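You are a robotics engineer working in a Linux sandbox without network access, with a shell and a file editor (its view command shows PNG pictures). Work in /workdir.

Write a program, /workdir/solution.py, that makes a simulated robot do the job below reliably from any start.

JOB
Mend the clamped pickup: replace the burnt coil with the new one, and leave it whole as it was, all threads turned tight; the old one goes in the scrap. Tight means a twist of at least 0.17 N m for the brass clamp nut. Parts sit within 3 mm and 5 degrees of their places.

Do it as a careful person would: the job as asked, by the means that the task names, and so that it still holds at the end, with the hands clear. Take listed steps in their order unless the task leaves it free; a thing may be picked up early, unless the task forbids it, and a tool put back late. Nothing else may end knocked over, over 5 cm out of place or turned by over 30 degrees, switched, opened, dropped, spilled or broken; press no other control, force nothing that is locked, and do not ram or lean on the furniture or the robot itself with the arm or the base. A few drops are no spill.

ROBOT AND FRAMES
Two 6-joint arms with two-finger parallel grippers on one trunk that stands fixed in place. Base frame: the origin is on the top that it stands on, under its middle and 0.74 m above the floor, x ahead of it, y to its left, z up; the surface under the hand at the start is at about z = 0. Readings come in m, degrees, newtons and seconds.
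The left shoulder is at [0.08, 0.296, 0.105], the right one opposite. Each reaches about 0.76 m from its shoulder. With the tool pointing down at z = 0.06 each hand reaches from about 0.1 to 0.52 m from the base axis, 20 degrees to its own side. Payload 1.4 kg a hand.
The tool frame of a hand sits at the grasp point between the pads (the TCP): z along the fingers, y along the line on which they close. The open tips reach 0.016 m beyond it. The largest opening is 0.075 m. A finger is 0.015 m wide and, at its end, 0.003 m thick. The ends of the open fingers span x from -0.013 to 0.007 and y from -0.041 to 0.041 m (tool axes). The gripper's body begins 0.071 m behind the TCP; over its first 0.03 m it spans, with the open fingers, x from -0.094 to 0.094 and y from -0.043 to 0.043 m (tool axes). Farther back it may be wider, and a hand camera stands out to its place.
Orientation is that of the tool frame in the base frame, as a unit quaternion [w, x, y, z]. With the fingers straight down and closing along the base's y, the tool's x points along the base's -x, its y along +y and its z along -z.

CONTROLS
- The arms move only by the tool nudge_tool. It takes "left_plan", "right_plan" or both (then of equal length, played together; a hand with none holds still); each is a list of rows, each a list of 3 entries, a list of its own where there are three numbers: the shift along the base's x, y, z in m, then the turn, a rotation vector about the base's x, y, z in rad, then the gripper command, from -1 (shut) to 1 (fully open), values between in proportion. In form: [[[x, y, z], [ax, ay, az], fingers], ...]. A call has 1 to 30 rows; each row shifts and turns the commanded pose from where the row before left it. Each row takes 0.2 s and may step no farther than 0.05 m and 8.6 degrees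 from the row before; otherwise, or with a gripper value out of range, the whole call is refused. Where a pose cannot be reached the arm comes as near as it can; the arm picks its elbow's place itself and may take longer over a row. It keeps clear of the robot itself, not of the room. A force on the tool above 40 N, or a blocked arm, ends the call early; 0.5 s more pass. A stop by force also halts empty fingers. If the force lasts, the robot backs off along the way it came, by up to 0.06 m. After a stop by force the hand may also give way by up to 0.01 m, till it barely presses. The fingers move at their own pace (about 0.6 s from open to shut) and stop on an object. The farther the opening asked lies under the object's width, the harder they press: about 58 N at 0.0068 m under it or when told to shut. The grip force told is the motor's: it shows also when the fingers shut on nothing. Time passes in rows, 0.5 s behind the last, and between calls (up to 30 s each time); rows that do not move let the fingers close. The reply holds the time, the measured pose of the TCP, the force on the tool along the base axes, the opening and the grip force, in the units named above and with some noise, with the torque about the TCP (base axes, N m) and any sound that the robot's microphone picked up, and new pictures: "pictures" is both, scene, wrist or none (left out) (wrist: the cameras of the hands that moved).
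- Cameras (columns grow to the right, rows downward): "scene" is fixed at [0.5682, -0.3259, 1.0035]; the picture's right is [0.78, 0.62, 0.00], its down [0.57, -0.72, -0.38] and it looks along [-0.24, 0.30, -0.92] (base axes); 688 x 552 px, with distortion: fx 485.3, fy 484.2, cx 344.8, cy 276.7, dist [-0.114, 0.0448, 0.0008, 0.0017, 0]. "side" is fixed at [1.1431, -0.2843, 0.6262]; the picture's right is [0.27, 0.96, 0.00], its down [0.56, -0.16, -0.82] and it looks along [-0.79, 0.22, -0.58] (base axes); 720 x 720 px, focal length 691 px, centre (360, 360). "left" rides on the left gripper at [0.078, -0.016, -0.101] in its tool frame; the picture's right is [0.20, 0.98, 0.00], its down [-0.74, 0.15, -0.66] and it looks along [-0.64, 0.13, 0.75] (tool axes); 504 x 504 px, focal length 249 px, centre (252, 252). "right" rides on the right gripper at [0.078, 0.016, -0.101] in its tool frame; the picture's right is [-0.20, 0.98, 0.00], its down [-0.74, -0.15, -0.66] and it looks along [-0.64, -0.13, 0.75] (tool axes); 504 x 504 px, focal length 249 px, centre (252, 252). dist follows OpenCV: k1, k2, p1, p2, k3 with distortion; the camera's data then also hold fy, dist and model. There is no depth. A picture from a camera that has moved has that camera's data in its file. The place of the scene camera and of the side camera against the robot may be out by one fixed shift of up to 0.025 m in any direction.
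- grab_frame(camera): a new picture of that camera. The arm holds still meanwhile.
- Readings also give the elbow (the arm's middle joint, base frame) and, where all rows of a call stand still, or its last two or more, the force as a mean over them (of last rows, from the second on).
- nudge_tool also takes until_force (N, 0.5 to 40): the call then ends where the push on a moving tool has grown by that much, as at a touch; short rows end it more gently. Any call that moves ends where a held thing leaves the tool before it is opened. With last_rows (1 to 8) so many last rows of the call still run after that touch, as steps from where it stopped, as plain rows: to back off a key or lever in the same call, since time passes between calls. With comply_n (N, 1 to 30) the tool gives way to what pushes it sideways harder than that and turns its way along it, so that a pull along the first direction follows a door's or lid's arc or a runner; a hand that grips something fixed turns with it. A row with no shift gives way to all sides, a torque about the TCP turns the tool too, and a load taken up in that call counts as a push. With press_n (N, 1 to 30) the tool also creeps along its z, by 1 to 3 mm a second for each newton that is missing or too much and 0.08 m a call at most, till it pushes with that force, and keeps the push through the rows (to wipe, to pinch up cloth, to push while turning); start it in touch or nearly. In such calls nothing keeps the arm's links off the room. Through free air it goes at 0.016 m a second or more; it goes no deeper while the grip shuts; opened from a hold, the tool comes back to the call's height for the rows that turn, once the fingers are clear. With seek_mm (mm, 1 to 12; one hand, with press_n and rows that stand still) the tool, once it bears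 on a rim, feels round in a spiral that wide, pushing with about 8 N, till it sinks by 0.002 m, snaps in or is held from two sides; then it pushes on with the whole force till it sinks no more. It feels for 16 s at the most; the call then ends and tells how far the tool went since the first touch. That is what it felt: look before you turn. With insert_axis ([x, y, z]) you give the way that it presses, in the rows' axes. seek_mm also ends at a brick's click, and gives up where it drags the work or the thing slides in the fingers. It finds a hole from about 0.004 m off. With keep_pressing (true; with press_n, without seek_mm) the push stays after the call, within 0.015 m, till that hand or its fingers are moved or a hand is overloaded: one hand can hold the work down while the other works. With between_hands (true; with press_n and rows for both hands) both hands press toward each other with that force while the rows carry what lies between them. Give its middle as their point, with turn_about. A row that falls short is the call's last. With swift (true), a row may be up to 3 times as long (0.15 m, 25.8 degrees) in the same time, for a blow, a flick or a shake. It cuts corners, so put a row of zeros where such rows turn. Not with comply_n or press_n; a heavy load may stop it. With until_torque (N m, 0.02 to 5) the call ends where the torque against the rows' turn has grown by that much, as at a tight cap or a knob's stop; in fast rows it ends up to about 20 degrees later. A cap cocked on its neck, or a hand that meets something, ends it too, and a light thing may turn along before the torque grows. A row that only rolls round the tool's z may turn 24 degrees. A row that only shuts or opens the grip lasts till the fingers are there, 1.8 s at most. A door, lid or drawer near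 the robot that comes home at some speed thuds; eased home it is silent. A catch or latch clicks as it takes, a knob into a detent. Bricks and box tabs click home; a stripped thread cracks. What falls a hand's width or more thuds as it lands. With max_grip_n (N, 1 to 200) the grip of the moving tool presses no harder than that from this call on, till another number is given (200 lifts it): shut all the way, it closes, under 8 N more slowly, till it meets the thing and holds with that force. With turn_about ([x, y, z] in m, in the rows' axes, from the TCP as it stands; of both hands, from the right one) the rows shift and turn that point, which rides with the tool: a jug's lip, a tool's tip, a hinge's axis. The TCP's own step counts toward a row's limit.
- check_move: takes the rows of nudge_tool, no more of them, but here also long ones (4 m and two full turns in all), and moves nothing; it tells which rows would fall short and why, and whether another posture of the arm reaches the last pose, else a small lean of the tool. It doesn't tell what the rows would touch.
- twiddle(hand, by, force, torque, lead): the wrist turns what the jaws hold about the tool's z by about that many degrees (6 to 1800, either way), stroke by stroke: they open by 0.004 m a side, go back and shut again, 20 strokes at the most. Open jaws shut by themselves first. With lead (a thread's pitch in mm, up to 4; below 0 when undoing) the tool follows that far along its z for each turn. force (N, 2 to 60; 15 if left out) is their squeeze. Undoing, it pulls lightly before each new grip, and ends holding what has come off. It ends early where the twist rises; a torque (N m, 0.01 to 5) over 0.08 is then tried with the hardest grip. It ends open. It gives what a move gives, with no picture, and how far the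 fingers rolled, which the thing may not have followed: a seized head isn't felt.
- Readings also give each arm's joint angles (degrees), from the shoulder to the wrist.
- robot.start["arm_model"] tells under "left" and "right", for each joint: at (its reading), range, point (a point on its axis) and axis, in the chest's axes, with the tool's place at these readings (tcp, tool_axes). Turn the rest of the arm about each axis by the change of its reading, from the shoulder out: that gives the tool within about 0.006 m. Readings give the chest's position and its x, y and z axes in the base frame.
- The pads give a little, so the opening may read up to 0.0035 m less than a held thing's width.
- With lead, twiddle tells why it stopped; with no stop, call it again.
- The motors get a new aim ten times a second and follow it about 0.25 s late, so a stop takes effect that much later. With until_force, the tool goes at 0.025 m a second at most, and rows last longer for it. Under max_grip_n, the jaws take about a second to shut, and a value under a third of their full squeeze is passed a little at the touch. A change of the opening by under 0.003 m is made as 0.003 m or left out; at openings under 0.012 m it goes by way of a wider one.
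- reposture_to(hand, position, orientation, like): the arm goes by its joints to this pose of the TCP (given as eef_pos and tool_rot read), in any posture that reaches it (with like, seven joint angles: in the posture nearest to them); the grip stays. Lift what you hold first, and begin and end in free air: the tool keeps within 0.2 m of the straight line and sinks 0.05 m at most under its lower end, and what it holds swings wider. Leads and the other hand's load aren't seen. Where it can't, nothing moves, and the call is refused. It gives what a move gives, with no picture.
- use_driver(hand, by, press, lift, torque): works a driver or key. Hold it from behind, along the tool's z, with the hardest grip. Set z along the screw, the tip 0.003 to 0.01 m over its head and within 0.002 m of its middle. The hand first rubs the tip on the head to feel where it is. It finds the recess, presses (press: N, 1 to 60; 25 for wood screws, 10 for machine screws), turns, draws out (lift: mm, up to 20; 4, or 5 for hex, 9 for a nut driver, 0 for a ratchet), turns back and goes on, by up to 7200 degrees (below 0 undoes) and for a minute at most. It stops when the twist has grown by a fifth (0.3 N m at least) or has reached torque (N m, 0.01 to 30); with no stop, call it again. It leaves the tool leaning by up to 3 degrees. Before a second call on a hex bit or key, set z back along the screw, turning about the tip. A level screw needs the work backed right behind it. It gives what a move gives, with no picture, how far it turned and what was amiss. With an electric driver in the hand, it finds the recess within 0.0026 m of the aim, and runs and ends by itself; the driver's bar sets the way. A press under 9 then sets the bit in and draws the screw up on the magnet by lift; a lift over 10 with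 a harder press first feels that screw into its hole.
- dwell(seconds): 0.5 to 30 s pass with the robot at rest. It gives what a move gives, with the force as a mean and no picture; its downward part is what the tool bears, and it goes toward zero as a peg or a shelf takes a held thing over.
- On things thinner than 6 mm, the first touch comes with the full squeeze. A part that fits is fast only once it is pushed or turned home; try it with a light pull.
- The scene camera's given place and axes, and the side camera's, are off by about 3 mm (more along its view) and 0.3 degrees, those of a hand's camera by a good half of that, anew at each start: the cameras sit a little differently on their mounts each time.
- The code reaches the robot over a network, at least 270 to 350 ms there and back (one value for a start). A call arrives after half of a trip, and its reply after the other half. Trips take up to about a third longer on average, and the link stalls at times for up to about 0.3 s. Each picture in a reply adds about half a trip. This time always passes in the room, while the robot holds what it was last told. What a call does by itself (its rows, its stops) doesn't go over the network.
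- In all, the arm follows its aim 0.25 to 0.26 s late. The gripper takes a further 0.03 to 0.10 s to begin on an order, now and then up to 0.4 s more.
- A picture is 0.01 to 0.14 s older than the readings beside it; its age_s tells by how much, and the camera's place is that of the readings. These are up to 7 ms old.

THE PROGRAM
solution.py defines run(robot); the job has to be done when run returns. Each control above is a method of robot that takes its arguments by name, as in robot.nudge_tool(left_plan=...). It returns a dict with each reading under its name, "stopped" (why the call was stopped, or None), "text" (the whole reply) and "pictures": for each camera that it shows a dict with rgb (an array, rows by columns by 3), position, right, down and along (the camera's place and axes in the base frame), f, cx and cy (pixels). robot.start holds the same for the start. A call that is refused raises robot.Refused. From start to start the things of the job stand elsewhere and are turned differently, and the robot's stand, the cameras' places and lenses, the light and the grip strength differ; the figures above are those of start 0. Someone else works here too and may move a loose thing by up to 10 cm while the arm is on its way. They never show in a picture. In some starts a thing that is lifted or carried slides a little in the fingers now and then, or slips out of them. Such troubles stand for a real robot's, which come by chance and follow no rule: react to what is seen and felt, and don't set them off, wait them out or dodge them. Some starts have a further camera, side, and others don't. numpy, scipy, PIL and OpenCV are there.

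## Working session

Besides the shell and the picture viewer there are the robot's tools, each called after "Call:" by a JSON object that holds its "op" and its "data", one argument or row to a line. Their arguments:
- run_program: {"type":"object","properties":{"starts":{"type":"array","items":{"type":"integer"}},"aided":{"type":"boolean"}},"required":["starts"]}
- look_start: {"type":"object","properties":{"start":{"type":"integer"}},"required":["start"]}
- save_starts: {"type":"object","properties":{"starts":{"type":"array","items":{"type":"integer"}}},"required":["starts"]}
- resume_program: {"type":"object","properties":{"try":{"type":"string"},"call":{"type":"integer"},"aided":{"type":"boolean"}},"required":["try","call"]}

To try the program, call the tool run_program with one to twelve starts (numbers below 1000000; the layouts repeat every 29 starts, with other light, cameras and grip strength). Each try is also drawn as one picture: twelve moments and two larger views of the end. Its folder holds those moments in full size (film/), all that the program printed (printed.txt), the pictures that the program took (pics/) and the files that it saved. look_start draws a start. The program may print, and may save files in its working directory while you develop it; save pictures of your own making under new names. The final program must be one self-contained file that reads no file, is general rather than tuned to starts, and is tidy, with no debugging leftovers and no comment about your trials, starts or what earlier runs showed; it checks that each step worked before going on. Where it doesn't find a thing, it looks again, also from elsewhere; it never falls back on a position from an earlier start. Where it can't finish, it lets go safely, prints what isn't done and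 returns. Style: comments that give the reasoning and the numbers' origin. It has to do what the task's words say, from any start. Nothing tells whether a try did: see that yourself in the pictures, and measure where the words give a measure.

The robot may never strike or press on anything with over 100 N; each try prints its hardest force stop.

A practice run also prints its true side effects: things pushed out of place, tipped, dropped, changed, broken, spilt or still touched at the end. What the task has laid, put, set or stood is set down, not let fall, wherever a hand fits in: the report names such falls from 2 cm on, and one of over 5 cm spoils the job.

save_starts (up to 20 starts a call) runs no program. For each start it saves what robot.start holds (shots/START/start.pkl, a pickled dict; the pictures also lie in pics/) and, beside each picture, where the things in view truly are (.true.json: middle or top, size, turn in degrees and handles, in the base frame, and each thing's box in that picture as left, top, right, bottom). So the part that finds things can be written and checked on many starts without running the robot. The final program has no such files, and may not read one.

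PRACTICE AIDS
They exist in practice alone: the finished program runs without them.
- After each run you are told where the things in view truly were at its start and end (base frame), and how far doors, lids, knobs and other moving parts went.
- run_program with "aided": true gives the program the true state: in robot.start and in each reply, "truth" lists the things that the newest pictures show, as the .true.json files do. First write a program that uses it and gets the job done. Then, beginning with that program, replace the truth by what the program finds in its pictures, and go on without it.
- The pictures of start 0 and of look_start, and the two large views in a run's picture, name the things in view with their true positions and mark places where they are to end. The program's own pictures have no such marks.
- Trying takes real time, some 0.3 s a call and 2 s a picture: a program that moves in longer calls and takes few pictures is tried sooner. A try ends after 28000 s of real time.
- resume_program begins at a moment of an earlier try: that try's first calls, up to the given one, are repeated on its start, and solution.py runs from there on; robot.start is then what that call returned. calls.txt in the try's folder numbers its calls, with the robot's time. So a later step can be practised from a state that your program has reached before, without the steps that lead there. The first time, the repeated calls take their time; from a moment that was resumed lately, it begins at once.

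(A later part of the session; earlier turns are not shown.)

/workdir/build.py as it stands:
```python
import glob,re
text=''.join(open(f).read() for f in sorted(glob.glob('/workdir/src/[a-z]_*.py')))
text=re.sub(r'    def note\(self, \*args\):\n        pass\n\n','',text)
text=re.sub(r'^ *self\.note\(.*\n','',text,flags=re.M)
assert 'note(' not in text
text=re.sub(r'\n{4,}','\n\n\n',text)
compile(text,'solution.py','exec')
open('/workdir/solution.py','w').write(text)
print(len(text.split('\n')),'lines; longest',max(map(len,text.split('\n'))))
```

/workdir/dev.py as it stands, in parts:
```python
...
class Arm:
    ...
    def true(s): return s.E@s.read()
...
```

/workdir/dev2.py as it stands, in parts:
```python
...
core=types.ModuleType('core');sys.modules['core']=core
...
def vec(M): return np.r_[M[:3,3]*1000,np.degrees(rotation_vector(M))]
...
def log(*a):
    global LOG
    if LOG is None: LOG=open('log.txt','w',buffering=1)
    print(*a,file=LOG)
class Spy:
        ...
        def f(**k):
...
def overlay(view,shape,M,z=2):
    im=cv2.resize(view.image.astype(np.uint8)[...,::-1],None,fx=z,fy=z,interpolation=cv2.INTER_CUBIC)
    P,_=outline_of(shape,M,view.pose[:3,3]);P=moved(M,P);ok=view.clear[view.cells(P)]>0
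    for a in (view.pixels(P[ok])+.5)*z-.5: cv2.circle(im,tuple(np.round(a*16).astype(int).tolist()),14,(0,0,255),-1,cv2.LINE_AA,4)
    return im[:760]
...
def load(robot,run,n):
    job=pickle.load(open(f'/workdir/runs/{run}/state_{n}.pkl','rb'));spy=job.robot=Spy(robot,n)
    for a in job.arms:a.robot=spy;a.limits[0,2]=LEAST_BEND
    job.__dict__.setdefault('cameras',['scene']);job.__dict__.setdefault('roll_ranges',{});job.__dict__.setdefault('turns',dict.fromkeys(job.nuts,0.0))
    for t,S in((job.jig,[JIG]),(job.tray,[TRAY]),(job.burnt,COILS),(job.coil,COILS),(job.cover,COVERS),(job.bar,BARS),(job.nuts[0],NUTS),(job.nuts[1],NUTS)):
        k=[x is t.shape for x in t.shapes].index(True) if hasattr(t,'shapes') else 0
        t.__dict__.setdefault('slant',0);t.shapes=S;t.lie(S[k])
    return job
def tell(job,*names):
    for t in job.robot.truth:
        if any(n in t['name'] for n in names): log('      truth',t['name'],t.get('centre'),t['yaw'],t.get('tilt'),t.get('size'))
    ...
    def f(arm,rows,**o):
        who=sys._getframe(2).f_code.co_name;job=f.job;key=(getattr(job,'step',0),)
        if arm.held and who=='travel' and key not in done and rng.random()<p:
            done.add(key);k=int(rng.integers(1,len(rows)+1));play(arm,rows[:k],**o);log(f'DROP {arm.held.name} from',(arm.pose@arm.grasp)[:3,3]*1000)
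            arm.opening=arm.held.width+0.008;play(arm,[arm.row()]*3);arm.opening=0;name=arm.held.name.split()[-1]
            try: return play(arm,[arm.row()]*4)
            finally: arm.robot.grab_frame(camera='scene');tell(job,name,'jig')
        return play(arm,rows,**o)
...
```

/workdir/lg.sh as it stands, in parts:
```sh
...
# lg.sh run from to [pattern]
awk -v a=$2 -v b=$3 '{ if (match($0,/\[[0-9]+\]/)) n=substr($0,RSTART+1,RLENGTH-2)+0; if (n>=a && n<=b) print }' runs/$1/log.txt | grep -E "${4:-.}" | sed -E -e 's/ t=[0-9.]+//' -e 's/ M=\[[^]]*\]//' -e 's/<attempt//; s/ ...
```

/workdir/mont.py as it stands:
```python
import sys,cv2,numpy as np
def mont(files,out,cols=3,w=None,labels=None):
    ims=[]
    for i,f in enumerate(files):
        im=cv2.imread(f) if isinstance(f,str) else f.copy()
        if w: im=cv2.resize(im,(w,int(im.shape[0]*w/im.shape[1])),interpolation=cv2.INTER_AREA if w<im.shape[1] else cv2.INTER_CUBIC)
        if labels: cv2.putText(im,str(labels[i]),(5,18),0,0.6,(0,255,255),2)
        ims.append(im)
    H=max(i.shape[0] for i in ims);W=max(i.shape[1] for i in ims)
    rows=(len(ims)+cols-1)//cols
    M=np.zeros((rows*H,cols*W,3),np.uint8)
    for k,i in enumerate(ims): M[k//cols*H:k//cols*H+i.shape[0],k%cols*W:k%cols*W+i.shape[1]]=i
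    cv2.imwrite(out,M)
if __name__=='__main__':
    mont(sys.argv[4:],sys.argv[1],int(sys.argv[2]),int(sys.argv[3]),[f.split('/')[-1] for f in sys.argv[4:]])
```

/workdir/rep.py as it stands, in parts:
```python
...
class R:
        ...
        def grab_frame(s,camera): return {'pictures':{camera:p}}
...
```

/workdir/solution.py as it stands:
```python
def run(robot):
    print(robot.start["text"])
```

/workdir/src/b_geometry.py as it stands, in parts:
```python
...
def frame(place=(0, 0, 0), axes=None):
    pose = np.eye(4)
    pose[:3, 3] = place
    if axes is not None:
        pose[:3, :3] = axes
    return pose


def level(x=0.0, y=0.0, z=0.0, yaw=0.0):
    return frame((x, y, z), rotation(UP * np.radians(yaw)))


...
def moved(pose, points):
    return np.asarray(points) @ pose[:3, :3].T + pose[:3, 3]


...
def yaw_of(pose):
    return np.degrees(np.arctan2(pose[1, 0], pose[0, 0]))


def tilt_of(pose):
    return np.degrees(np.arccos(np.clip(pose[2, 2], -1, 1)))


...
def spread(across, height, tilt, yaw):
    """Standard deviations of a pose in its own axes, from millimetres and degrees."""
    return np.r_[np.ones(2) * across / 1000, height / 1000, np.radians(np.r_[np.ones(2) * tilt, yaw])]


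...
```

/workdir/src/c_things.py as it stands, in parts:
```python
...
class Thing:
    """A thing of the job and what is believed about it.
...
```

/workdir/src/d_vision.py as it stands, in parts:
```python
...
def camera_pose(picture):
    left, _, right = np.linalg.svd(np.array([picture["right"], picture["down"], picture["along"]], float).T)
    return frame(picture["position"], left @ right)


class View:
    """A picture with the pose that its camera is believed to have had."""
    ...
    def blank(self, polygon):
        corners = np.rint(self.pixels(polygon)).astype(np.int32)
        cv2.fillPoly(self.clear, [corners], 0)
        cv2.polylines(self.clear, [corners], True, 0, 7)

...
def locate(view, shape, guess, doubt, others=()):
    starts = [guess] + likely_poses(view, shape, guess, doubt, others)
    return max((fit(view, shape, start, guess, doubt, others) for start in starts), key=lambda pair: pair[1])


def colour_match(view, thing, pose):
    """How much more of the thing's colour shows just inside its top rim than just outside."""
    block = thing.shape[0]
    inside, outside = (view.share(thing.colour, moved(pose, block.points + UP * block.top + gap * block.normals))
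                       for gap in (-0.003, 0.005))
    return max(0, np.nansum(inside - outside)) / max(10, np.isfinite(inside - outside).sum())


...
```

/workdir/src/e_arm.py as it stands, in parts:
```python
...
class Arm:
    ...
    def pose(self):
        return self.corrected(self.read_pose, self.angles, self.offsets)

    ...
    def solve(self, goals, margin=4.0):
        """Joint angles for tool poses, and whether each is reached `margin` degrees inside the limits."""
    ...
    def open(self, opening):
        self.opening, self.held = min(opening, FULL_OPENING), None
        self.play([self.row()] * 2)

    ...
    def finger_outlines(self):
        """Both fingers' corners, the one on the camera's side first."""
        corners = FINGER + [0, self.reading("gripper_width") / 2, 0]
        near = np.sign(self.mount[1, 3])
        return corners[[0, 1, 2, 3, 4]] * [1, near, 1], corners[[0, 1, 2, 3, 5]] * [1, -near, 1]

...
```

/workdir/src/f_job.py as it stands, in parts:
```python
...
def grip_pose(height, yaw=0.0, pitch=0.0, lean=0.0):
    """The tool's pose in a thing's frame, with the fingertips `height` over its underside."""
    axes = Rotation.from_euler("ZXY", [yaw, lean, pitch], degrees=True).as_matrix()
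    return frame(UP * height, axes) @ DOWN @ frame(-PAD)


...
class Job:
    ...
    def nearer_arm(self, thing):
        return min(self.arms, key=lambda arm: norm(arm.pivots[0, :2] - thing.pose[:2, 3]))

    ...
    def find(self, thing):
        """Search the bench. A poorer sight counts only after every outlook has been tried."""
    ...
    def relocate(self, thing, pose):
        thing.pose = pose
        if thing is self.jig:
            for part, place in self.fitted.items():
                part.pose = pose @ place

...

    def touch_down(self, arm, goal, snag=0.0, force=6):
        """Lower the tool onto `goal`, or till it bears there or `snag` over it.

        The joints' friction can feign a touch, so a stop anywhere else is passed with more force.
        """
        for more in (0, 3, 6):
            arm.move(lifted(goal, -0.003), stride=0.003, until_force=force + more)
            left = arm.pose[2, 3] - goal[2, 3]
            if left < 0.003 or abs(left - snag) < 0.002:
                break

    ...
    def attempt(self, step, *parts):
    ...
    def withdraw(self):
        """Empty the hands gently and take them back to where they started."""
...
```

Call:
{"op": "resume_program", "data": {
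  "try": "runs/035_start203",
  "call": 1013
}}

```text
start 203: the program ran to its end; ended at 1946 s after 0 calls; force stops 1, the hardest at 40 N; side effects: none; picture: runs/039_start203/film.png
truly, at the start (base frame, m): potting jig middle [0.134, -0.131, 0.033], turned -43.0 degrees; magnet plate middle [0.134, -0.131, 0.028], turned -43.0 degrees; new coil middle [0.553, -0.064, 0.016], turned 44.0 degrees; cream pickup cover middle [0.134, -0.131, 0.034], turned -43.0 degrees; blue clamp bar middle [0.134, -0.131, 0.048], turned -43.0 degrees; brass clamp nut middle [0.089, -0.089, 0.059], turned -43.0 degrees; brass clamp nut middle [0.18, -0.173, 0.059], turned -43.0 degrees; scrap top [0.713, 0.106, 0.004], turned -20.0 degrees; pickup leaflet middle [0.382, 0.345, 0.133], turned -3.0 degrees; coil board middle [0.454, -0.003, 0.005], turned 9.0 degrees; scrap tray middle [0.713, 0.106, 0.013], turned -20.0 degrees
truly, at the end (base frame, m): potting jig middle [0.129, -0.133, 0.033], turned -41.0 degrees; magnet plate middle [0.13, -0.133, 0.028], turned -41.0 degrees; cream pickup cover middle [0.13, -0.132, 0.034], turned -42.0 degrees; blue clamp bar middle [0.129, -0.133, 0.048], turned -42.0 degrees; brass clamp nut middle [0.026, -0.152, 0.006], turned -6.0 degrees; brass clamp nut middle [0.176, -0.174, 0.059], turned -49.0 degrees; burnt coil middle [0.179, 0.051, 0.007], turned -43.0 degrees; scrap top [0.713, 0.106, 0.004], turned -20.0 degrees; scrap tray middle [0.713, 0.106, 0.013], turned -20.0 degrees; coil board middle [0.454, -0.003, 0.005], turned 9.0 degrees; pickup leaflet middle [0.382, 0.345, 0.133], turned -3.0 degrees; grey t-shirt middle [-0.206, -0.185, 0.041], its own corners (two of the hem, then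 the upper outer ends) [[-0.25, -0.321, 0.002], [-0.224, -0.185, 0.001], [-0.129, -0.271, 0.003], [-0.285, -0.255, 0.001]], the middle of its top edge [-0.197, -0.046, 0.009], 13% lying open
time_s: 1945.3
left_eef_pos: [0.6002, 0.0463, 0.1499]
left_tool_rot: [0.284, 0.699, 0.646, 0.112]
left_contact_force: [-0.5, 0.9, -0.5]
left_wrist_torque: [0.03, -0.01, 0.04]
left_gripper_width: 0.0
left_finger_force: 0.0
left_joint angles: [29.6, 63.0, 0.0, 9.8, 71.8, 92.2, -65.6]
left_elbow: [0.2821, 0.1739, 0.2249]
left hand out of reach, approached as far as the arm can: row 1 (row 1: the arm can't take that pose from this posture; short by 0.008 m and 0.0 degrees)
right_eef_pos: [0.1938, -0.1721, 0.1477]
right_tool_rot: [-0.021, 0.701, 0.712, 0.036]
right_contact_force: [-0.5, -0.1, -0.1]
right_wrist_torque: [0.03, 0.02, -0.02]
right_gripper_width: 0.0468
right_finger_force: 0.0
right_joint angles: [28.4, -27.8, 0.0, 121.3, 83.3, 86.5, 117.6]
right_elbow: [-0.031, -0.349, 0.3387]
left joints allow a turn about the tool's z of: [50.0, 0.0]
chest position: [-0.0001, -0.0, 0.1052]
chest axes: [[1.0, 0.0, 0.0], [0.0, 1.0, 0.0], [0.0, 0.0, 1.0]]
stops so far: 1, the hardest at 40 N
```

```bash
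cd /workdir && python3 build.py && cat > tray_fit.py <<'EOF'
import sys,json
from dev2 import *
from PIL import Image
from mont import mont
def pic(f):
    d=json.load(open(f.replace('.png','.json')));d['rgb']=np.array(Image.open(f).convert('RGB'));return d
ims=[]
tray=Thing("scrap tray",[TRAY],red_plastic)
for n in (1067,1071,1074,1081):
    p=pic(f'runs/035_start203/pics/{n}_left.png');v=View(p,camera_pose(p));v.clear[BODY_ROW:]=0
    mount=frame((0.078,-0.016,-0.101),np.array([[0.20,0.98,0],[-0.74,0.15,-0.66],[-0.64,0.13,0.75]]).T)
    tcp=v.pose@inv(mount)
    best=(None,0)
    for dz in (-0.02,0,0.02,0.04):
      for dx in(-0.04,0):
        g=level(0.713+dx,0.106,dz,-20)
        r=locate(v,TRAY,g,spread(15,12,3,5))
        if r[1]>best[1]:best=r
    print(n,'tcp',tcp[:3,3]*1000,'tilt',180-tilt_of(tcp),'tray',best[0][:3,3]*1000,yaw_of(best[0]),tilt_of(best[0]),best[1])
    ims.append(overlay(v,TRAY,best[0]))
mont(ims,'m_tray203b.png',2,700)
EOF
python3 tray_fit.py
```

```text
1730 lines; longest 131
1067 tcp [632.5 129.2 104.3] tilt 29.39341615571786 tray [727.7  91.    9.2] -18.960270760393733 5.823855159985947 0.8511749347258486
1071 tcp [717.4  95.4  67. ] tilt 49.06918822860169 tray [695.3 106.3  27.8] -19.608863630268864 3.866337410019902 0.6812227074235808
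1074 tcp [689.1 104.   84.7] tilt 40.89788966209096 tray [722.5  95.2  12.7] -19.25977138163755 4.47450814860444 0.7847769028871391
1081 tcp [659.4 110.3  84.5] tilt 37.17404674970766 tray [692.6 102.4  10.5] -20.25371019434273 4.174086980219047 0.8766404199475065
```

View /workdir/m_tray203b.png

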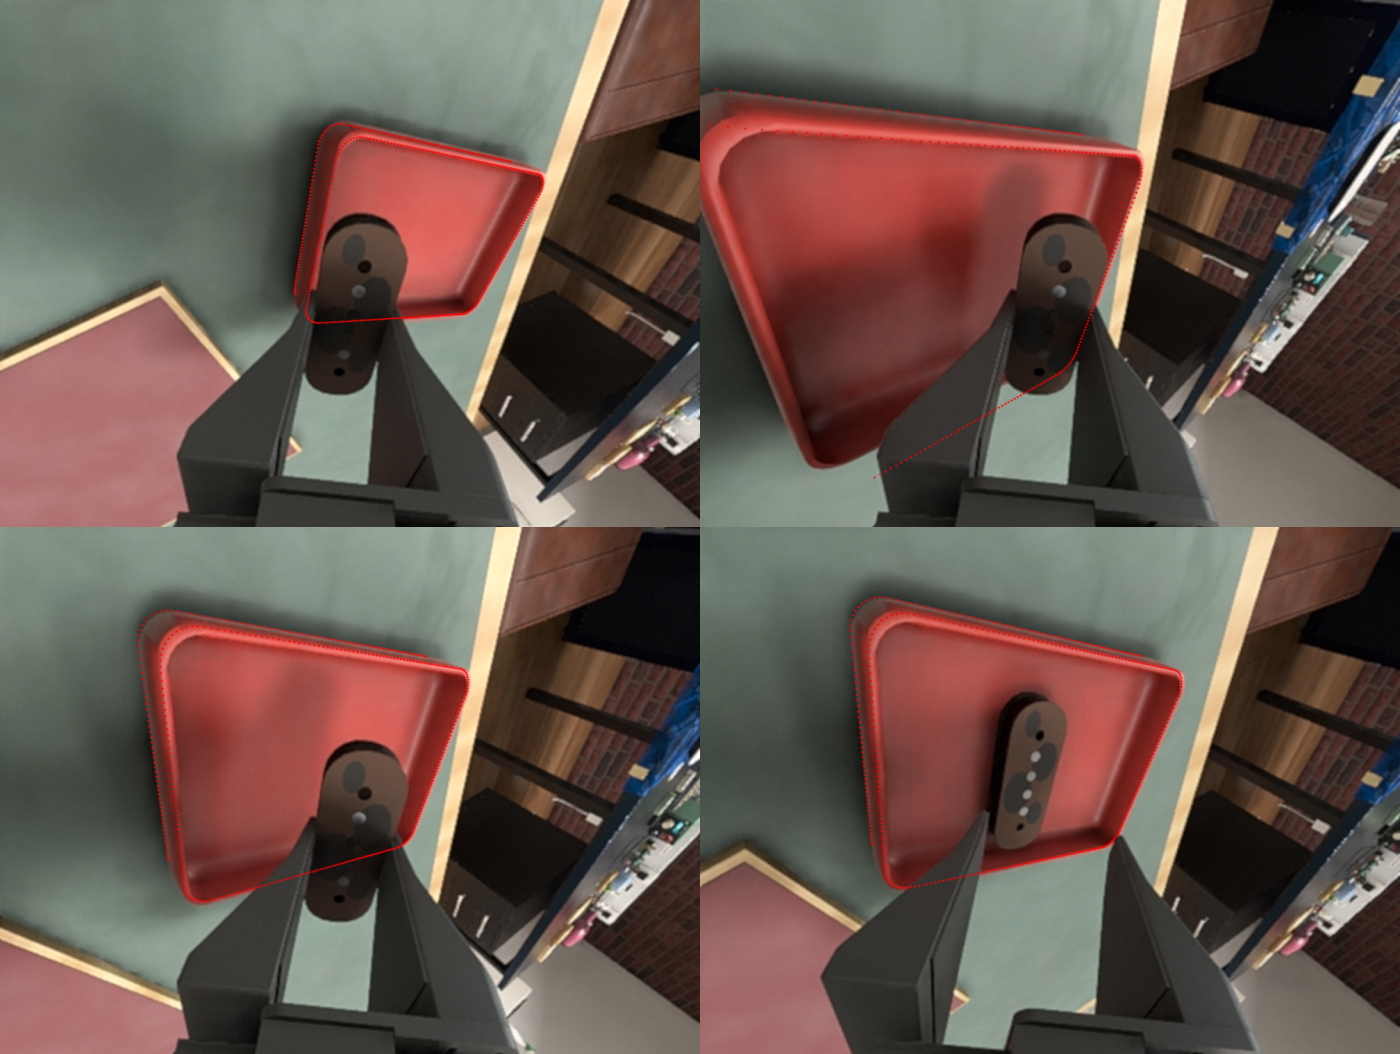

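```bash
cd /workdir && for r in runs/03[1346]_start*; do [ -f $r/log.txt ] && { echo -n "$r: "; grep "see scrap tray" $r/log.txt | sed -E 's/.*see scrap tray ([0-9.]+) at (\[[^]]*\]).*/\1\2/; s/ +/ /g' | tr '\n' ' '; echo; }; done
```

```text
runs/031_start106: 0.95[ 340.8 -381.5 -8.8] 1.04[ 337.2 -381.8 -4. ] 1.05[ 338.1 -379.3 -4.5] 
runs/031_start107: 
runs/031_start109: 1.10[ 329.9 -387.2 -4. ] 1.11[ 329.4 -387.8 -5.3] 1.10[ 328.4 -389.4 -6.5] 
runs/031_start110: 1.15[ 267.4 -304.7 -9.9] 0.62[ 270.2 -302. -8.1] 1.15[ 263.5 -292.1 -6.7] 
runs/031_start111: 1.01[ 367.3 -337.6 -14.1] 1.03[ 370.1 -337.3 -7.5] 1.15[ 366.1 -339.8 -7.2] 
runs/031_start112: 0.84[ 354.5 -374. 0.3] 1.06[ 353.6 -376.5 -5.1] 1.18[ 355.5 -377.3 -2.7] 
runs/031_start113: 1.01[ 414.8 -265.4 -10.1] 1.07[ 414.4 -263.4 -6. ] 1.19[ 413. -262.7 -7.6] 
runs/031_start114: 1.08[ 387.7 -304.2 -5.2] 1.08[ 388.4 -304. -5.7] 1.13[ 386.1 -305.3 -7.3] 
runs/031_start126: 0.94[ 406.3 -349.6 2. ] 1.07[ 406.1 -351.8 -2. ] 1.12[ 407.4 -350.3 1.2] 
runs/031_start132: 
runs/033_start125: 1.04[ 394.6 -322.9 -4.8] 1.13[ 392. -320.7 -5.4] 1.19[ 396.5 -318.9 -6.1] 
runs/033_start136: 1.07[ 382.6 -301.6 -3.5] 1.09[ 379.8 -297.8 -5.6] 1.16[ 382.7 -300.4 -2.7] 
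runs/033_start139: 1.06[ 266.2 -292. -10.9] 1.10[ 271.8 -297.7 -6.2] 1.00[ 269.9 -292.9 -7.6] 0.91[ 264.5 -293.6 -1.4] 
runs/033_start140: 0.93[ 372.8 -341.6 -22.1] 0.98[ 372.4 -338.7 -8.8] 0.99[ 371.1 -340.2 -7.8] 0.66[ 369.1 -340. -8.8] 
runs/033_start161: 0.95[ 273.8 -221.6 -5.3] 1.08[ 273.4 -222.4 -8.2] 1.17[ 275.1 -223.8 -5.7] 
runs/034_start145: 1.03[729.3 100. 12.4] 0.94[725.2 104.3 14.3] 1.14[719.9 103.3 13.7] 
runs/034_start146: 0.96[807.3 65.2 -3.5] 0.92[807.8 69.6 -3.9] 0.99[806.9 69.5 -2.6] 
runs/034_start147: 1.02[ 363.9 -289.1 -5.9] 1.05[ 366.3 -286.9 -6.2] 1.12[ 360.9 -285.4 -2.4] 
runs/034_start148: 1.05[ 351.7 -286.7 -8.5] 1.08[ 346.7 -286.8 -5.2] 1.15[ 348.8 -287.4 -3.6] 
runs/034_start154: 1.12[ 393.3 -322.6 1. ] 1.13[ 392.8 -321.8 -5. ] 1.18[ 392.9 -322.6 -1.5] 
runs/034_start165: 0.80[ 385.2 -282.1 -7.1] 0.81[ 381.6 -286.8 -7.1] 1.11[ 384.4 -290.3 -6.5] 
runs/034_start168: 1.07[ 268. -285.3 -5.7] 0.95[ 270.6 -302.2 -3.1] 0.66[ 270.9 -297.6 -3.2] 0.87[ 268.4 -293. -2.7] 
runs/034_start190: 0.99[ 273.9 -218.6 -5.2] 1.17[ 273.2 -220.5 -4.7] 1.17[ 279.4 -221.2 -4.7] 
runs/036_start203: 
runs/036_start204: 0.75[807.7 64.1 -2.9] 0.87[807.7 67.8 -2.6] 0.94[808.3 69.2 -3.9] 
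runs/036_start208: 0.97[ 399.9 -375.1 -0.8] 1.03[ 401. -374.5 -3.2] 1.10[ 401.6 -376.6 -3.8] 
```

```bash
cd /workdir && cat > tray_fit2.py <<'EOF'
import sys,json,glob,pickle
from dev2 import *
import core
from PIL import Image
from mont import mont
def pic(f):
    d=json.load(open(f.replace('.png','.json')));d['rgb']=np.array(Image.open(f).convert('RGB'));return d
class Fake:
    start=pickle.load(open(sorted(glob.glob('/workdir/shots/*/start.pkl'))[0],'rb'));n=0
def view_of(job,f,width=0.029):
    arm=job.arms['right' in f];p=pic(f);v=View(p,camera_pose(p));v.clear[BODY_ROW:]=0
    arm.reply=dict(arm.reply);arm.reply[arm.side+'_gripper_width']=width
    pose=v.pose@inv(arm.mount)
    for corners in arm.finger_outlines():
        roots = [corners[4] + [0.005, 0, -0.025], corners[4] * [0, 1, 0] + [-0.07, 0, -0.07], [-0.07, corners[0, 1], -0.05]]
        v.blank(moved(pose, np.r_[corners, roots]))
    arm.held=job.burnt;job.burnt.pose=pose@inv(grip_pose(0.002))
    return arm,v
if __name__=='__main__':
    Job.note=lambda *a:None
    job=Job(Fake());tray=job.tray;tray.pose=level(0.713,0.106,0,-20)
    s0=Job.sighting
    def s(self,arm,view,thing,guess,doubt,without=None):
        r=s0(self,arm,view,thing,guess,doubt,without);print('     ',doubt[0],r[0][:3,3]*1000,round(tilt_of(r[0]),1),round(r[1],2),'col',round(colour_match(view,thing,r[0]),2));return r
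    Job.sighting=s
    for k,n in enumerate((1067,1071,1074)):
        arm,v=view_of(job,f'runs/035_start203/pics/{n}_left.png')
        print(n,job.see(arm,v,tray,k>0),tray.pose[:3,3]*1000)
EOF
python3 tray_fit2.py
```

```text
      0.0025 [714.6  99.6   5.3] 1.5 0.54 col 0.3
      0.015 [727.7  90.9   9.1] 5.9 1.1 col 0.7
1067 True [727.7  90.9   9.1]
      0.0025 [722.9  93.2  13.6] 4.6 0.74 col 0.5
      0.015 [717.4  95.8  16.7] 5.8 0.99 col 0.77
1071 True [717.4  95.8  16.7]
      0.0025 [722.2  93.9  12.3] 4.6 1.07 col 0.86
1074 True [722.2  93.9  12.3]
```

```bash
cd /workdir && python3 - <<'EOF'
import json,glob,numpy as np
out={}
for f in glob.glob('shots/*/pics/*scene.true.json'):
    s=int(f.split('/')[1]);d=json.load(open(f))
    d=d if isinstance(d,list) else d.get('things',d)
    for t in d:
        if t['name']=='scrap tray':
            c=np.array(t['centre'][:2]);out[s%29]=(round(min(np.linalg.norm(c-[0.08,y]) for y in(.296,-.296)),3),c.round(3).tolist(),t['yaw'])
for k in sorted(out):print(k,out[k])
EOF
cat > stub_scrap.py <<'EOF'
import sys;sys.path.insert(0,'/workdir')
from dev2 import *
import core
def run(robot):
    """Practice only: the new coil stands in for the burnt one."""
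    job=Job(Spy(robot));job.find(job.jig);job.relocate(job.jig,job.jig.pose);job.arm=job.nearer_arm(job.jig)
    job.parts.remove(job.burnt);del job.fitted[job.burnt];job.burnt=job.coil;core.scorched=lambda r,b,l:l>0
    job.surveyed=True
    def spy(cls,name):
        f=getattr(cls,name)
        def g(self,arm,*a,**k):
            if arm.held and sys._getframe(1).f_code.co_name=='scrap':
                job.robot.grab_frame(camera=arm.side);log('   before',name,'tcp',arm.pose[:3,3]*1000,'tilt',round(180-tilt_of(arm.pose)),'goal',a[0][:3,3]*1000 if name=='touch_down' else '');tell(job,'tray','new coil')
            return f(self,arm,*a,**k)
        setattr(cls,name,g)
    spy(Job,'touch_down');spy(Job,'let_go')
    it=Job.into_tray
    def into(self,arm,tray):
        g=it(self,arm,tray);log('   into_tray rel',vec(inv(tray)@g@arm.grasp),'tcp',g[:3,3]*1000,'elbow',arm.solve([g])[0][0].round());return g
    Job.into_tray=into
    try: job.attempt(job.scrap);tell(job,'tray','new coil')
    except Exception as e:
        import traceback;log(traceback.format_exc());print('FAILED',repr(e))
    job.withdraw()
EOF
cp stub_scrap.py solution.py
```

```text
0 (np.float64(0.661), [0.713, 0.106], -20.0)
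1 (np.float64(0.747), [0.788, 0.058], 19.0)
2 (np.float64(0.289), [0.369, -0.284], -115.0)
3 (np.float64(0.264), [0.344, -0.291], -108.0)
4 (np.float64(0.288), [0.355, -0.381], -88.0)
5 (np.float64(0.327), [0.399, -0.37], -76.0)
6 (np.float64(0.264), [0.344, -0.3], -84.0)
8 (np.float64(0.683), [0.735, 0.104], 24.0)
9 (np.float64(0.311), [0.39, -0.318], -70.0)
10 (np.float64(0.33), [0.405, -0.354], -90.0)
12 (np.float64(0.339), [0.417, -0.264], -89.0)
13 (np.float64(0.346), [0.411, -0.396], -100.0)
14 (np.float64(0.24), [0.302, -0.204], -92.0)
15 (np.float64(0.744), [0.782, 0.051], 4.0)
16 (np.float64(0.203), [0.273, -0.234], -83.0)
17 (np.float64(0.741), [0.78, 0.054], 0.0)
18 (np.float64(0.361), [0.433, -0.372], -76.0)
19 (np.float64(0.27), [0.337, -0.378], -111.0)
20 (np.float64(0.296), [0.376, -0.296], -90.0)
21 (np.float64(0.308), [0.388, -0.295], -81.0)
22 (np.float64(0.265), [0.327, -0.393], -88.0)
23 (np.float64(0.195), [0.275, -0.295], -89.0)
24 (np.float64(0.294), [0.37, -0.342], -106.0)
25 (np.float64(0.284), [0.354, -0.369], -55.0)
26 (np.float64(0.336), [0.415, -0.265], -89.0)
27 (np.float64(0.307), [0.387, -0.296], -82.0)
28 (np.float64(0.553), [0.629, -0.359], -50.0)
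```

Call:
{"op": "run_program", "data": {
  "starts": [203,145,58,204,202],
  "aided": true
}}

```text
start 203: the program ran to its end; ended at 113 s after 65 calls; force stops 0; side effects: none; picture: runs/040_start203/film.png
truly, at the start (base frame, m): potting jig middle [0.134, -0.131, 0.033], turned -43.0 degrees; magnet plate middle [0.134, -0.131, 0.028], turned -43.0 degrees; new coil middle [0.553, -0.064, 0.016], turned 44.0 degrees; cream pickup cover middle [0.134, -0.131, 0.034], turned -43.0 degrees; blue clamp bar middle [0.134, -0.131, 0.048], turned -43.0 degrees; brass clamp nut middle [0.089, -0.089, 0.059], turned -43.0 degrees; brass clamp nut middle [0.18, -0.173, 0.059], turned -43.0 degrees; scrap top [0.713, 0.106, 0.004], turned -20.0 degrees; pickup leaflet middle [0.382, 0.345, 0.133], turned -3.0 degrees; coil board middle [0.454, -0.003, 0.005], turned 9.0 degrees; scrap tray middle [0.713, 0.106, 0.013], turned -20.0 degrees
truly, at the end (base frame, m): potting jig middle [0.134, -0.131, 0.033], turned -43.0 degrees; magnet plate middle [0.134, -0.131, 0.028], turned -43.0 degrees; new coil middle [0.734, 0.1, 0.011], turned 74.0 degrees; cream pickup cover middle [0.134, -0.131, 0.034], turned -43.0 degrees; blue clamp bar middle [0.134, -0.131, 0.048], turned -43.0 degrees; brass clamp nut middle [0.089, -0.089, 0.059], turned -43.0 degrees; brass clamp nut middle [0.18, -0.173, 0.059], turned -43.0 degrees; scrap top [0.713, 0.106, 0.004], turned -20.0 degrees; pickup leaflet middle [0.382, 0.345, 0.133], turned -3.0 degrees; coil board middle [0.454, -0.003, 0.005], turned 9.0 degrees; scrap tray middle [0.713, 0.106, 0.013], turned -20.0 degrees

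start 145: the program ran to its end; ended at 97 s after 59 calls; force stops 0; side effects: none; picture: runs/040_start145/film.png
truly, at the start (base frame, m): potting jig middle [0.134, -0.131, 0.033], turned -43.0 degrees; magnet plate middle [0.134, -0.131, 0.028], turned -43.0 degrees; new coil middle [0.553, -0.064, 0.016], turned 44.0 degrees; cream pickup cover middle [0.134, -0.131, 0.034], turned -43.0 degrees; blue clamp bar middle [0.134, -0.131, 0.048], turned -43.0 degrees; brass clamp nut middle [0.089, -0.089, 0.059], turned -43.0 degrees; brass clamp nut middle [0.18, -0.173, 0.059], turned -43.0 degrees; scrap top [0.713, 0.106, 0.004], turned -20.0 degrees; pickup leaflet middle [0.381, 0.344, 0.133], turned -3.0 degrees; coil board middle [0.454, -0.003, 0.005], turned 9.0 degrees; scrap tray middle [0.713, 0.106, 0.013], turned -20.0 degrees
truly, at the end (base frame, m): potting jig middle [0.134, -0.131, 0.033], turned -43.0 degrees; magnet plate middle [0.134, -0.131, 0.028], turned -43.0 degrees; new coil middle [0.731, 0.1, 0.011], turned 72.0 degrees; cream pickup cover middle [0.134, -0.131, 0.034], turned -43.0 degrees; blue clamp bar middle [0.134, -0.131, 0.048], turned -43.0 degrees; brass clamp nut middle [0.089, -0.089, 0.059], turned -43.0 degrees; brass clamp nut middle [0.18, -0.173, 0.059], turned -43.0 degrees; scrap top [0.713, 0.106, 0.004], turned -20.0 degrees; pickup leaflet middle [0.381, 0.344, 0.133], turned -3.0 degrees; coil board middle [0.454, -0.003, 0.005], turned 9.0 degrees; scrap tray middle [0.713, 0.106, 0.013], turned -20.0 degrees

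start 58: the program ran to its end; ended at 94 s after 59 calls; force stops 0; side effects: none; picture: runs/040_start58/film.png
truly, at the start (base frame, m): potting jig middle [0.134, -0.131, 0.033], turned -43.0 degrees; magnet plate middle [0.134, -0.131, 0.028], turned -43.0 degrees; new coil middle [0.553, -0.064, 0.016], turned 44.0 degrees; cream pickup cover middle [0.134, -0.131, 0.034], turned -43.0 degrees; blue clamp bar middle [0.134, -0.131, 0.048], turned -43.0 degrees; brass clamp nut middle [0.089, -0.089, 0.059], turned -43.0 degrees; brass clamp nut middle [0.18, -0.173, 0.059], turned -43.0 degrees; scrap top [0.713, 0.106, 0.004], turned -20.0 degrees; pickup leaflet middle [0.382, 0.344, 0.133], turned -3.0 degrees; coil board middle [0.454, -0.003, 0.005], turned 9.0 degrees; scrap tray middle [0.713, 0.106, 0.013], turned -20.0 degrees
truly, at the end (base frame, m): potting jig middle [0.134, -0.131, 0.033], turned -43.0 degrees; magnet plate middle [0.134, -0.131, 0.028], turned -43.0 degrees; new coil middle [0.741, 0.102, 0.011], turned 72.0 degrees; cream pickup cover middle [0.134, -0.131, 0.034], turned -43.0 degrees; blue clamp bar middle [0.134, -0.131, 0.048], turned -43.0 degrees; brass clamp nut middle [0.089, -0.089, 0.059], turned -43.0 degrees; brass clamp nut middle [0.18, -0.173, 0.059], turned -43.0 degrees; scrap top [0.713, 0.106, 0.004], turned -20.0 degrees; pickup leaflet middle [0.382, 0.344, 0.133], turned -3.0 degrees; coil board middle [0.454, -0.003, 0.005], turned 9.0 degrees; scrap tray middle [0.713, 0.106, 0.013], turned -20.0 degrees

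start 204: the program ran to its end; ended at 57 s after 30 calls; force stops 0; side effects: none; picture: runs/040_start204/film.png
truly, at the start (base frame, m): potting jig middle [0.194, 0.048, 0.033], turned -51.0 degrees; magnet plate middle [0.194, 0.048, 0.028], turned -51.0 degrees; new coil middle [0.391, -0.051, 0.013], turned 60.0 degrees; cream pickup cover middle [0.194, 0.048, 0.034], turned -51.0 degrees; blue clamp bar middle [0.194, 0.048, 0.048], turned -51.0 degrees; brass clamp nut middle [0.155, 0.096, 0.059], turned -51.0 degrees; brass clamp nut middle [0.234, 0.0, 0.059], turned -51.0 degrees; scrap top [0.788, 0.058, 0.004], turned 19.0 degrees; pickup leaflet middle [0.367, 0.343, 0.133], turned -1.0 degrees; coil board middle [0.53, -0.005, 0.005], turned 0.0 degrees; scrap tray middle [0.788, 0.058, 0.013], turned 19.0 degrees
truly, at the end (base frame, m): potting jig middle [0.194, 0.048, 0.033], turned -51.0 degrees; magnet plate middle [0.194, 0.048, 0.028], turned -51.0 degrees; new coil middle [0.77, 0.042, 0.011], turned -59.0 degrees; cream pickup cover middle [0.194, 0.048, 0.034], turned -51.0 degrees; blue clamp bar middle [0.194, 0.048, 0.048], turned -51.0 degrees; brass clamp nut middle [0.155, 0.096, 0.059], turned -51.0 degrees; brass clamp nut middle [0.234, 0.0, 0.059], turned -51.0 degrees; scrap top [0.788, 0.058, 0.004], turned 19.0 degrees; pickup leaflet middle [0.367, 0.343, 0.133], turned -1.0 degrees; coil board middle [0.53, -0.005, 0.005], turned 0.0 degrees; scrap tray middle [0.788, 0.058, 0.013], turned 19.0 degrees

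start 202: the program ran to its end; ended at 73 s after 46 calls; force stops 0; side effects: none; picture: runs/040_start202/film.png
truly, at the start (base frame, m): potting jig middle [0.118, -0.15, 0.033], turned 3.0 degrees; magnet plate middle [0.118, -0.15, 0.028], turned 3.0 degrees; new coil middle [0.327, -0.361, 0.016], turned -5.0 degrees; cream pickup cover middle [0.118, -0.15, 0.034], turned 3.0 degrees; blue clamp bar middle [0.118, -0.15, 0.048], turned 3.0 degrees; brass clamp nut middle [0.056, -0.153, 0.059], turned 3.0 degrees; brass clamp nut middle [0.18, -0.147, 0.059], turned 3.0 degrees; scrap top [0.629, -0.359, 0.004], turned -50.0 degrees; coil board middle [0.344, -0.283, 0.005], turned -55.0 degrees; scrap tray middle [0.629, -0.359, 0.013], turned -50.0 degrees; pickup leaflet middle [0.454, 0.077, 0.133], turned -55.0 degrees; blue cloth middle [-0.09, 0.254, 0.019], its own corners [[-0.117, 0.209, 0.001], [-0.019, 0.2, 0.001], [-0.029, 0.22, 0.063], [-0.159, 0.38, 0.001]], 24% lying open
truly, at the end (base frame, m): potting jig middle [0.118, -0.15, 0.033], turned 3.0 degrees; magnet plate middle [0.118, -0.15, 0.028], turned 3.0 degrees; new coil middle [0.626, -0.353, 0.011], turned -82.0 degrees; cream pickup cover middle [0.118, -0.15, 0.034], turned 3.0 degrees; blue clamp bar middle [0.118, -0.15, 0.048], turned 3.0 degrees; brass clamp nut middle [0.056, -0.153, 0.059], turned 3.0 degrees; brass clamp nut middle [0.18, -0.147, 0.059], turned 3.0 degrees; scrap top [0.627, -0.359, 0.004], turned -50.0 degrees; coil board middle [0.344, -0.283, 0.005], turned -55.0 degrees; scrap tray middle [0.627, -0.359, 0.013], turned -50.0 degrees; pickup leaflet middle [0.475, 0.024, 0.133], turned -56.0 degrees; blue cloth middle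 [-0.09, 0.254, 0.019], its own corners [[-0.117, 0.209, 0.001], [-0.019, 0.2, 0.001], [-0.029, 0.22, 0.063], [-0.159, 0.38, 0.001]], 24% lying open
```

```bash
cd /workdir && python3 build.py; for s in 203 145 58 204 202; do echo == $s; grep -E "into_tray|see scrap|before|touch_down<scrap|settle<scrap|let_go<scrap|truth scrap tray|truth new|MISHAP" runs/040_start$s/log.txt | sed -E -e 's/ t=[0-9.]+//' -e 's/ M=\[[^]]*\]//' -e 's/<attempt//; s/<run//' -e 's/stopped in row ([0-9]+) \([a-z ]*\): (the )?(.{14}).*/STOP\1 \3/' -e 's/  +/ /g' | cut -c1-150 | tail -17; done
```

```text
1730 lines; longest 131
== 203
 into_tray rel [ 18. 0. 15.6 -24.6 22.5 -83.9] tcp [657.7 128.5 33. ] elbow [11. 61. 41. 48. 88. 86.]
 [53] see scrap tray 0.95 at [728.2 104.8 4.3] yaw 160.5 tilt 5.9
 into_tray rel [-12. -0. 26.5 -40.4 37.7 -80.8] tcp [724.9 103. 43.9] elbow [12. 65. 43. 22. 87. 87.]
 [56] see scrap tray 0.98 at [723.7 103.5 9.4] yaw 160.3 tilt 6.1
[57] settle<scrap l p=[719.6 101.4 71.6] F=[7.2, -1.9, 0.4] w=0.0296 j7=87.5 el=39.5
[58] settle<scrap l p=[720.3 101.5 73.9] F=[-3.7, 0.9, -0.9] w=0.0296 j7=87.5 el=40.0
 before touch_down tcp [720.3 101.5 73.9] tilt 50 goal [720.3 101.7 49. ]
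 truth new coil [0.728, 0.102, 0.047] 73.0 49 [0.079, 0.03, 0.013]
 truth scrap tray [0.713, 0.106, 0.013] -20.0 0 [0.15, 0.11, 0.025]
 before let_go tcp [719. 101. 47.8] tilt 50 goal 
 truth new coil [0.727, 0.101, 0.023] 73.0 49 [0.079, 0.03, 0.013]
 truth scrap tray [0.713, 0.106, 0.013] -20.0 0 [0.15, 0.11, 0.025]
 [64] see scrap tray 1.04 at [722.4 106.3 10.4] yaw 160.3 tilt 5.5
 truth new coil [0.734, 0.1, 0.011] 74.0 0 [0.079, 0.03, 0.013]
 truth scrap tray [0.713, 0.106, 0.013] -20.0 0 [0.15, 0.11, 0.025]
== 145
 into_tray rel [ 18. 0. 17.9 -24.4 23.6 -83.9] tcp [648.1 130.9 32.4] elbow [11. 57. 48. 45. 88. 86.]
 [47] see scrap tray 0.97 at [729.6 101.2 12.9] yaw 161.0 tilt 2.7
 into_tray rel [ -6. 0. 28.2 -40. 39. -81.4] tcp [722.7 101.5 52.5] elbow [12. 64. 43. 23. 87. 87.]
 [50] see scrap tray 0.99 at [723.1 100.2 14.6] yaw 160.3 tilt 4.5
[51] settle<scrap l p=[713.9 102. 75.7] F=[5.8, -1.8, -0.8] w=0.0294 j7=87.4 el=42.3
[52] settle<scrap l p=[716.1 101. 79.9] F=[-8.4, 1.3, -0.6] w=0.0294 j7=86.7 el=42.1
 before touch_down tcp [716.1 101. 79.9] tilt 50 goal [716.2 100.6 54.2]
 truth new coil [0.725, 0.102, 0.056] 72.0 49 [0.079, 0.03, 0.013]
 truth scrap tray [0.713, 0.106, 0.013] -20.0 0 [0.15, 0.11, 0.025]
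 before let_go tcp [715.8 100.4 51.1] tilt 50 goal 
 truth new coil [0.725, 0.102, 0.026] 72.0 49 [0.079, 0.03, 0.013]
 truth scrap tray [0.713, 0.106, 0.013] -20.0 0 [0.15, 0.11, 0.025]
 [58] see scrap tray 1.12 at [719.6 102.7 14.1] yaw 160.3 tilt 4.0
 truth new coil [0.731, 0.1, 0.011] 72.0 0 [0.079, 0.03, 0.013]
 truth scrap tray [0.713, 0.106, 0.013] -20.0 0 [0.15, 0.11, 0.025]
== 58
 into_tray rel [ 18. 0. 17.8 -24.3 22.7 -84.4] tcp [646.9 124.7 32.5] elbow [12. 57. 48. 45. 88. 86.]
 [46] see scrap tray 0.94 at [731.4 101.8 11.4] yaw 160.8 tilt 3.7
 into_tray rel [ -6. 0. 28.2 -40. 37.9 -81. ] tcp [723.8 101. 51. ] elbow [12. 65. 42. 23. 87. 87.]
 [49] see scrap tray 0.70 at [730.1 101.4 10. ] yaw 161.2 tilt 0.7
[50] settle<scrap l p=[720.2 99.8 71.2] F=[8.9, -1.9, -0.7] w=0.0294 j7=87.8 el=38.3
[51] settle<scrap l p=[722.9 100.5 73.9] F=[9.7, -2.6, 0.0] w=0.0294 j7=88.0 el=37.8
 before touch_down tcp [722.9 100.5 73.9] tilt 50 goal [722.5 100.6 49.6]
 truth new coil [0.73, 0.103, 0.046] 74.0 48 [0.079, 0.03, 0.013]
 truth scrap tray [0.713, 0.106, 0.013] -20.0 0 [0.15, 0.11, 0.025]
 before let_go tcp [723.4 100.7 46.5] tilt 50 goal 
 truth new coil [0.732, 0.103, 0.021] 74.0 48 [0.079, 0.03, 0.013]
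 truth scrap tray [0.713, 0.106, 0.013] -20.0 0 [0.15, 0.11, 0.025]
 [58] see scrap tray 0.99 at [723.9 104.5 10.5] yaw 160.8 tilt 3.7
 truth new coil [0.741, 0.102, 0.011] 72.0 0 [0.079, 0.03, 0.013]
 truth scrap tray [0.713, 0.106, 0.013] -20.0 0 [0.15, 0.11, 0.025]
== 204
 into_tray rel [ -24. -6. 34.9 26.9 -54.4 -116.9] tcp [713.2 64.5 46.1] elbow [16. 65. 43. 22. 88. 89.]
 [19] see scrap tray 0.66 at [783.9 61.3 -3.8] yaw 18.8 tilt 3.6
 into_tray rel [ -24. -0. 50.2 22.2 -65.8 -100.2] tcp [746.8 55.9 56. ] elbow [ 16. 69. 43. 8. 88. 104.]
 [22] see scrap tray 0.67 at [786.5 60.2 -1.5] yaw 18.7 tilt 2.2
[23] settle<scrap l p=[749.1 54.8 82.4] F=[-8.5, 2.5, -1.6] w=0.0294 j7=103.8 el=37.2
 before touch_down tcp [749.1 54.8 82.4] tilt 60 goal [749.5 55. 58.3]
 truth new coil [0.753, 0.053, 0.081] -100.0 61 [0.079, 0.03, 0.013]
 truth scrap tray [0.788, 0.058, 0.013] 19.0 0 [0.15, 0.11, 0.025]
 before let_go tcp [748.8 54.6 58. ] tilt 60 goal 
 truth new coil [0.752, 0.052, 0.057] -101.0 61 [0.079, 0.03, 0.013]
 truth scrap tray [0.788, 0.058, 0.013] 19.0 0 [0.15, 0.11, 0.025]
 [29] see scrap tray 1.02 at [790.1 59.9 -11.5] yaw 18.5 tilt 3.1
 truth new coil [0.77, 0.042, 0.011] -59.0 0 [0.079, 0.03, 0.013]
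 truth scrap tray [0.788, 0.058, 0.013] 19.0 0 [0.15, 0.11, 0.025]
== 202
 into_tray rel [ 12. -0. 8.3 6.8 11.6 148.5] tcp [ 576.6 -345.8 25.6] elbow [-10. 55. 46. 68. 89. 71.]
 [34] see scrap tray 1.03 at [ 630.9 -359.3 -0.9] yaw 131.8 tilt 0.6
 into_tray rel [ 6. -0. 12.9 13.9 22.8 145.3] tcp [ 620.5 -352.2 28.7] elbow [-10. 57. 45. 58. 89. 71.]
 [37] see scrap tray 1.09 at [ 631.2 -359.6 -1.4] yaw 131.7 tilt 2.1
[38] settle<scrap r p=[ 621.2 -350.6 50.3] F=[6.3, -0.5, 1.2] w=0.0293 j7=71.8 el=36.6
[39] settle<scrap r p=[ 621.2 -352.9 52.9] F=[6.8, -0.6, 0.5] w=0.0293 j7=71.7 el=38.2
 before touch_down tcp [ 621.2 -352.9 52.9] tilt 20 goal [ 620.8 -352.6 28.2]
 truth new coil [0.625, -0.353, 0.04] -84.0 20 [0.079, 0.03, 0.013]
 truth scrap tray [0.629, -0.359, 0.013] -50.0 0 [0.15, 0.11, 0.025]
 before let_go tcp [ 621.1 -351.6 29.1] tilt 20 goal 
 truth new coil [0.625, -0.353, 0.017] -83.0 20 [0.079, 0.03, 0.013]
 truth scrap tray [0.629, -0.359, 0.013] -50.0 0 [0.15, 0.11, 0.025]
 [45] see scrap tray 1.14 at [ 630.6 -361.1 -1.2] yaw 131.5 tilt 1.5
 truth new coil [0.626, -0.353, 0.011] -82.0 0 [0.079, 0.03, 0.013]
 truth scrap tray [0.627, -0.359, 0.013] -50.0 0 [0.15, 0.11, 0.025]
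```

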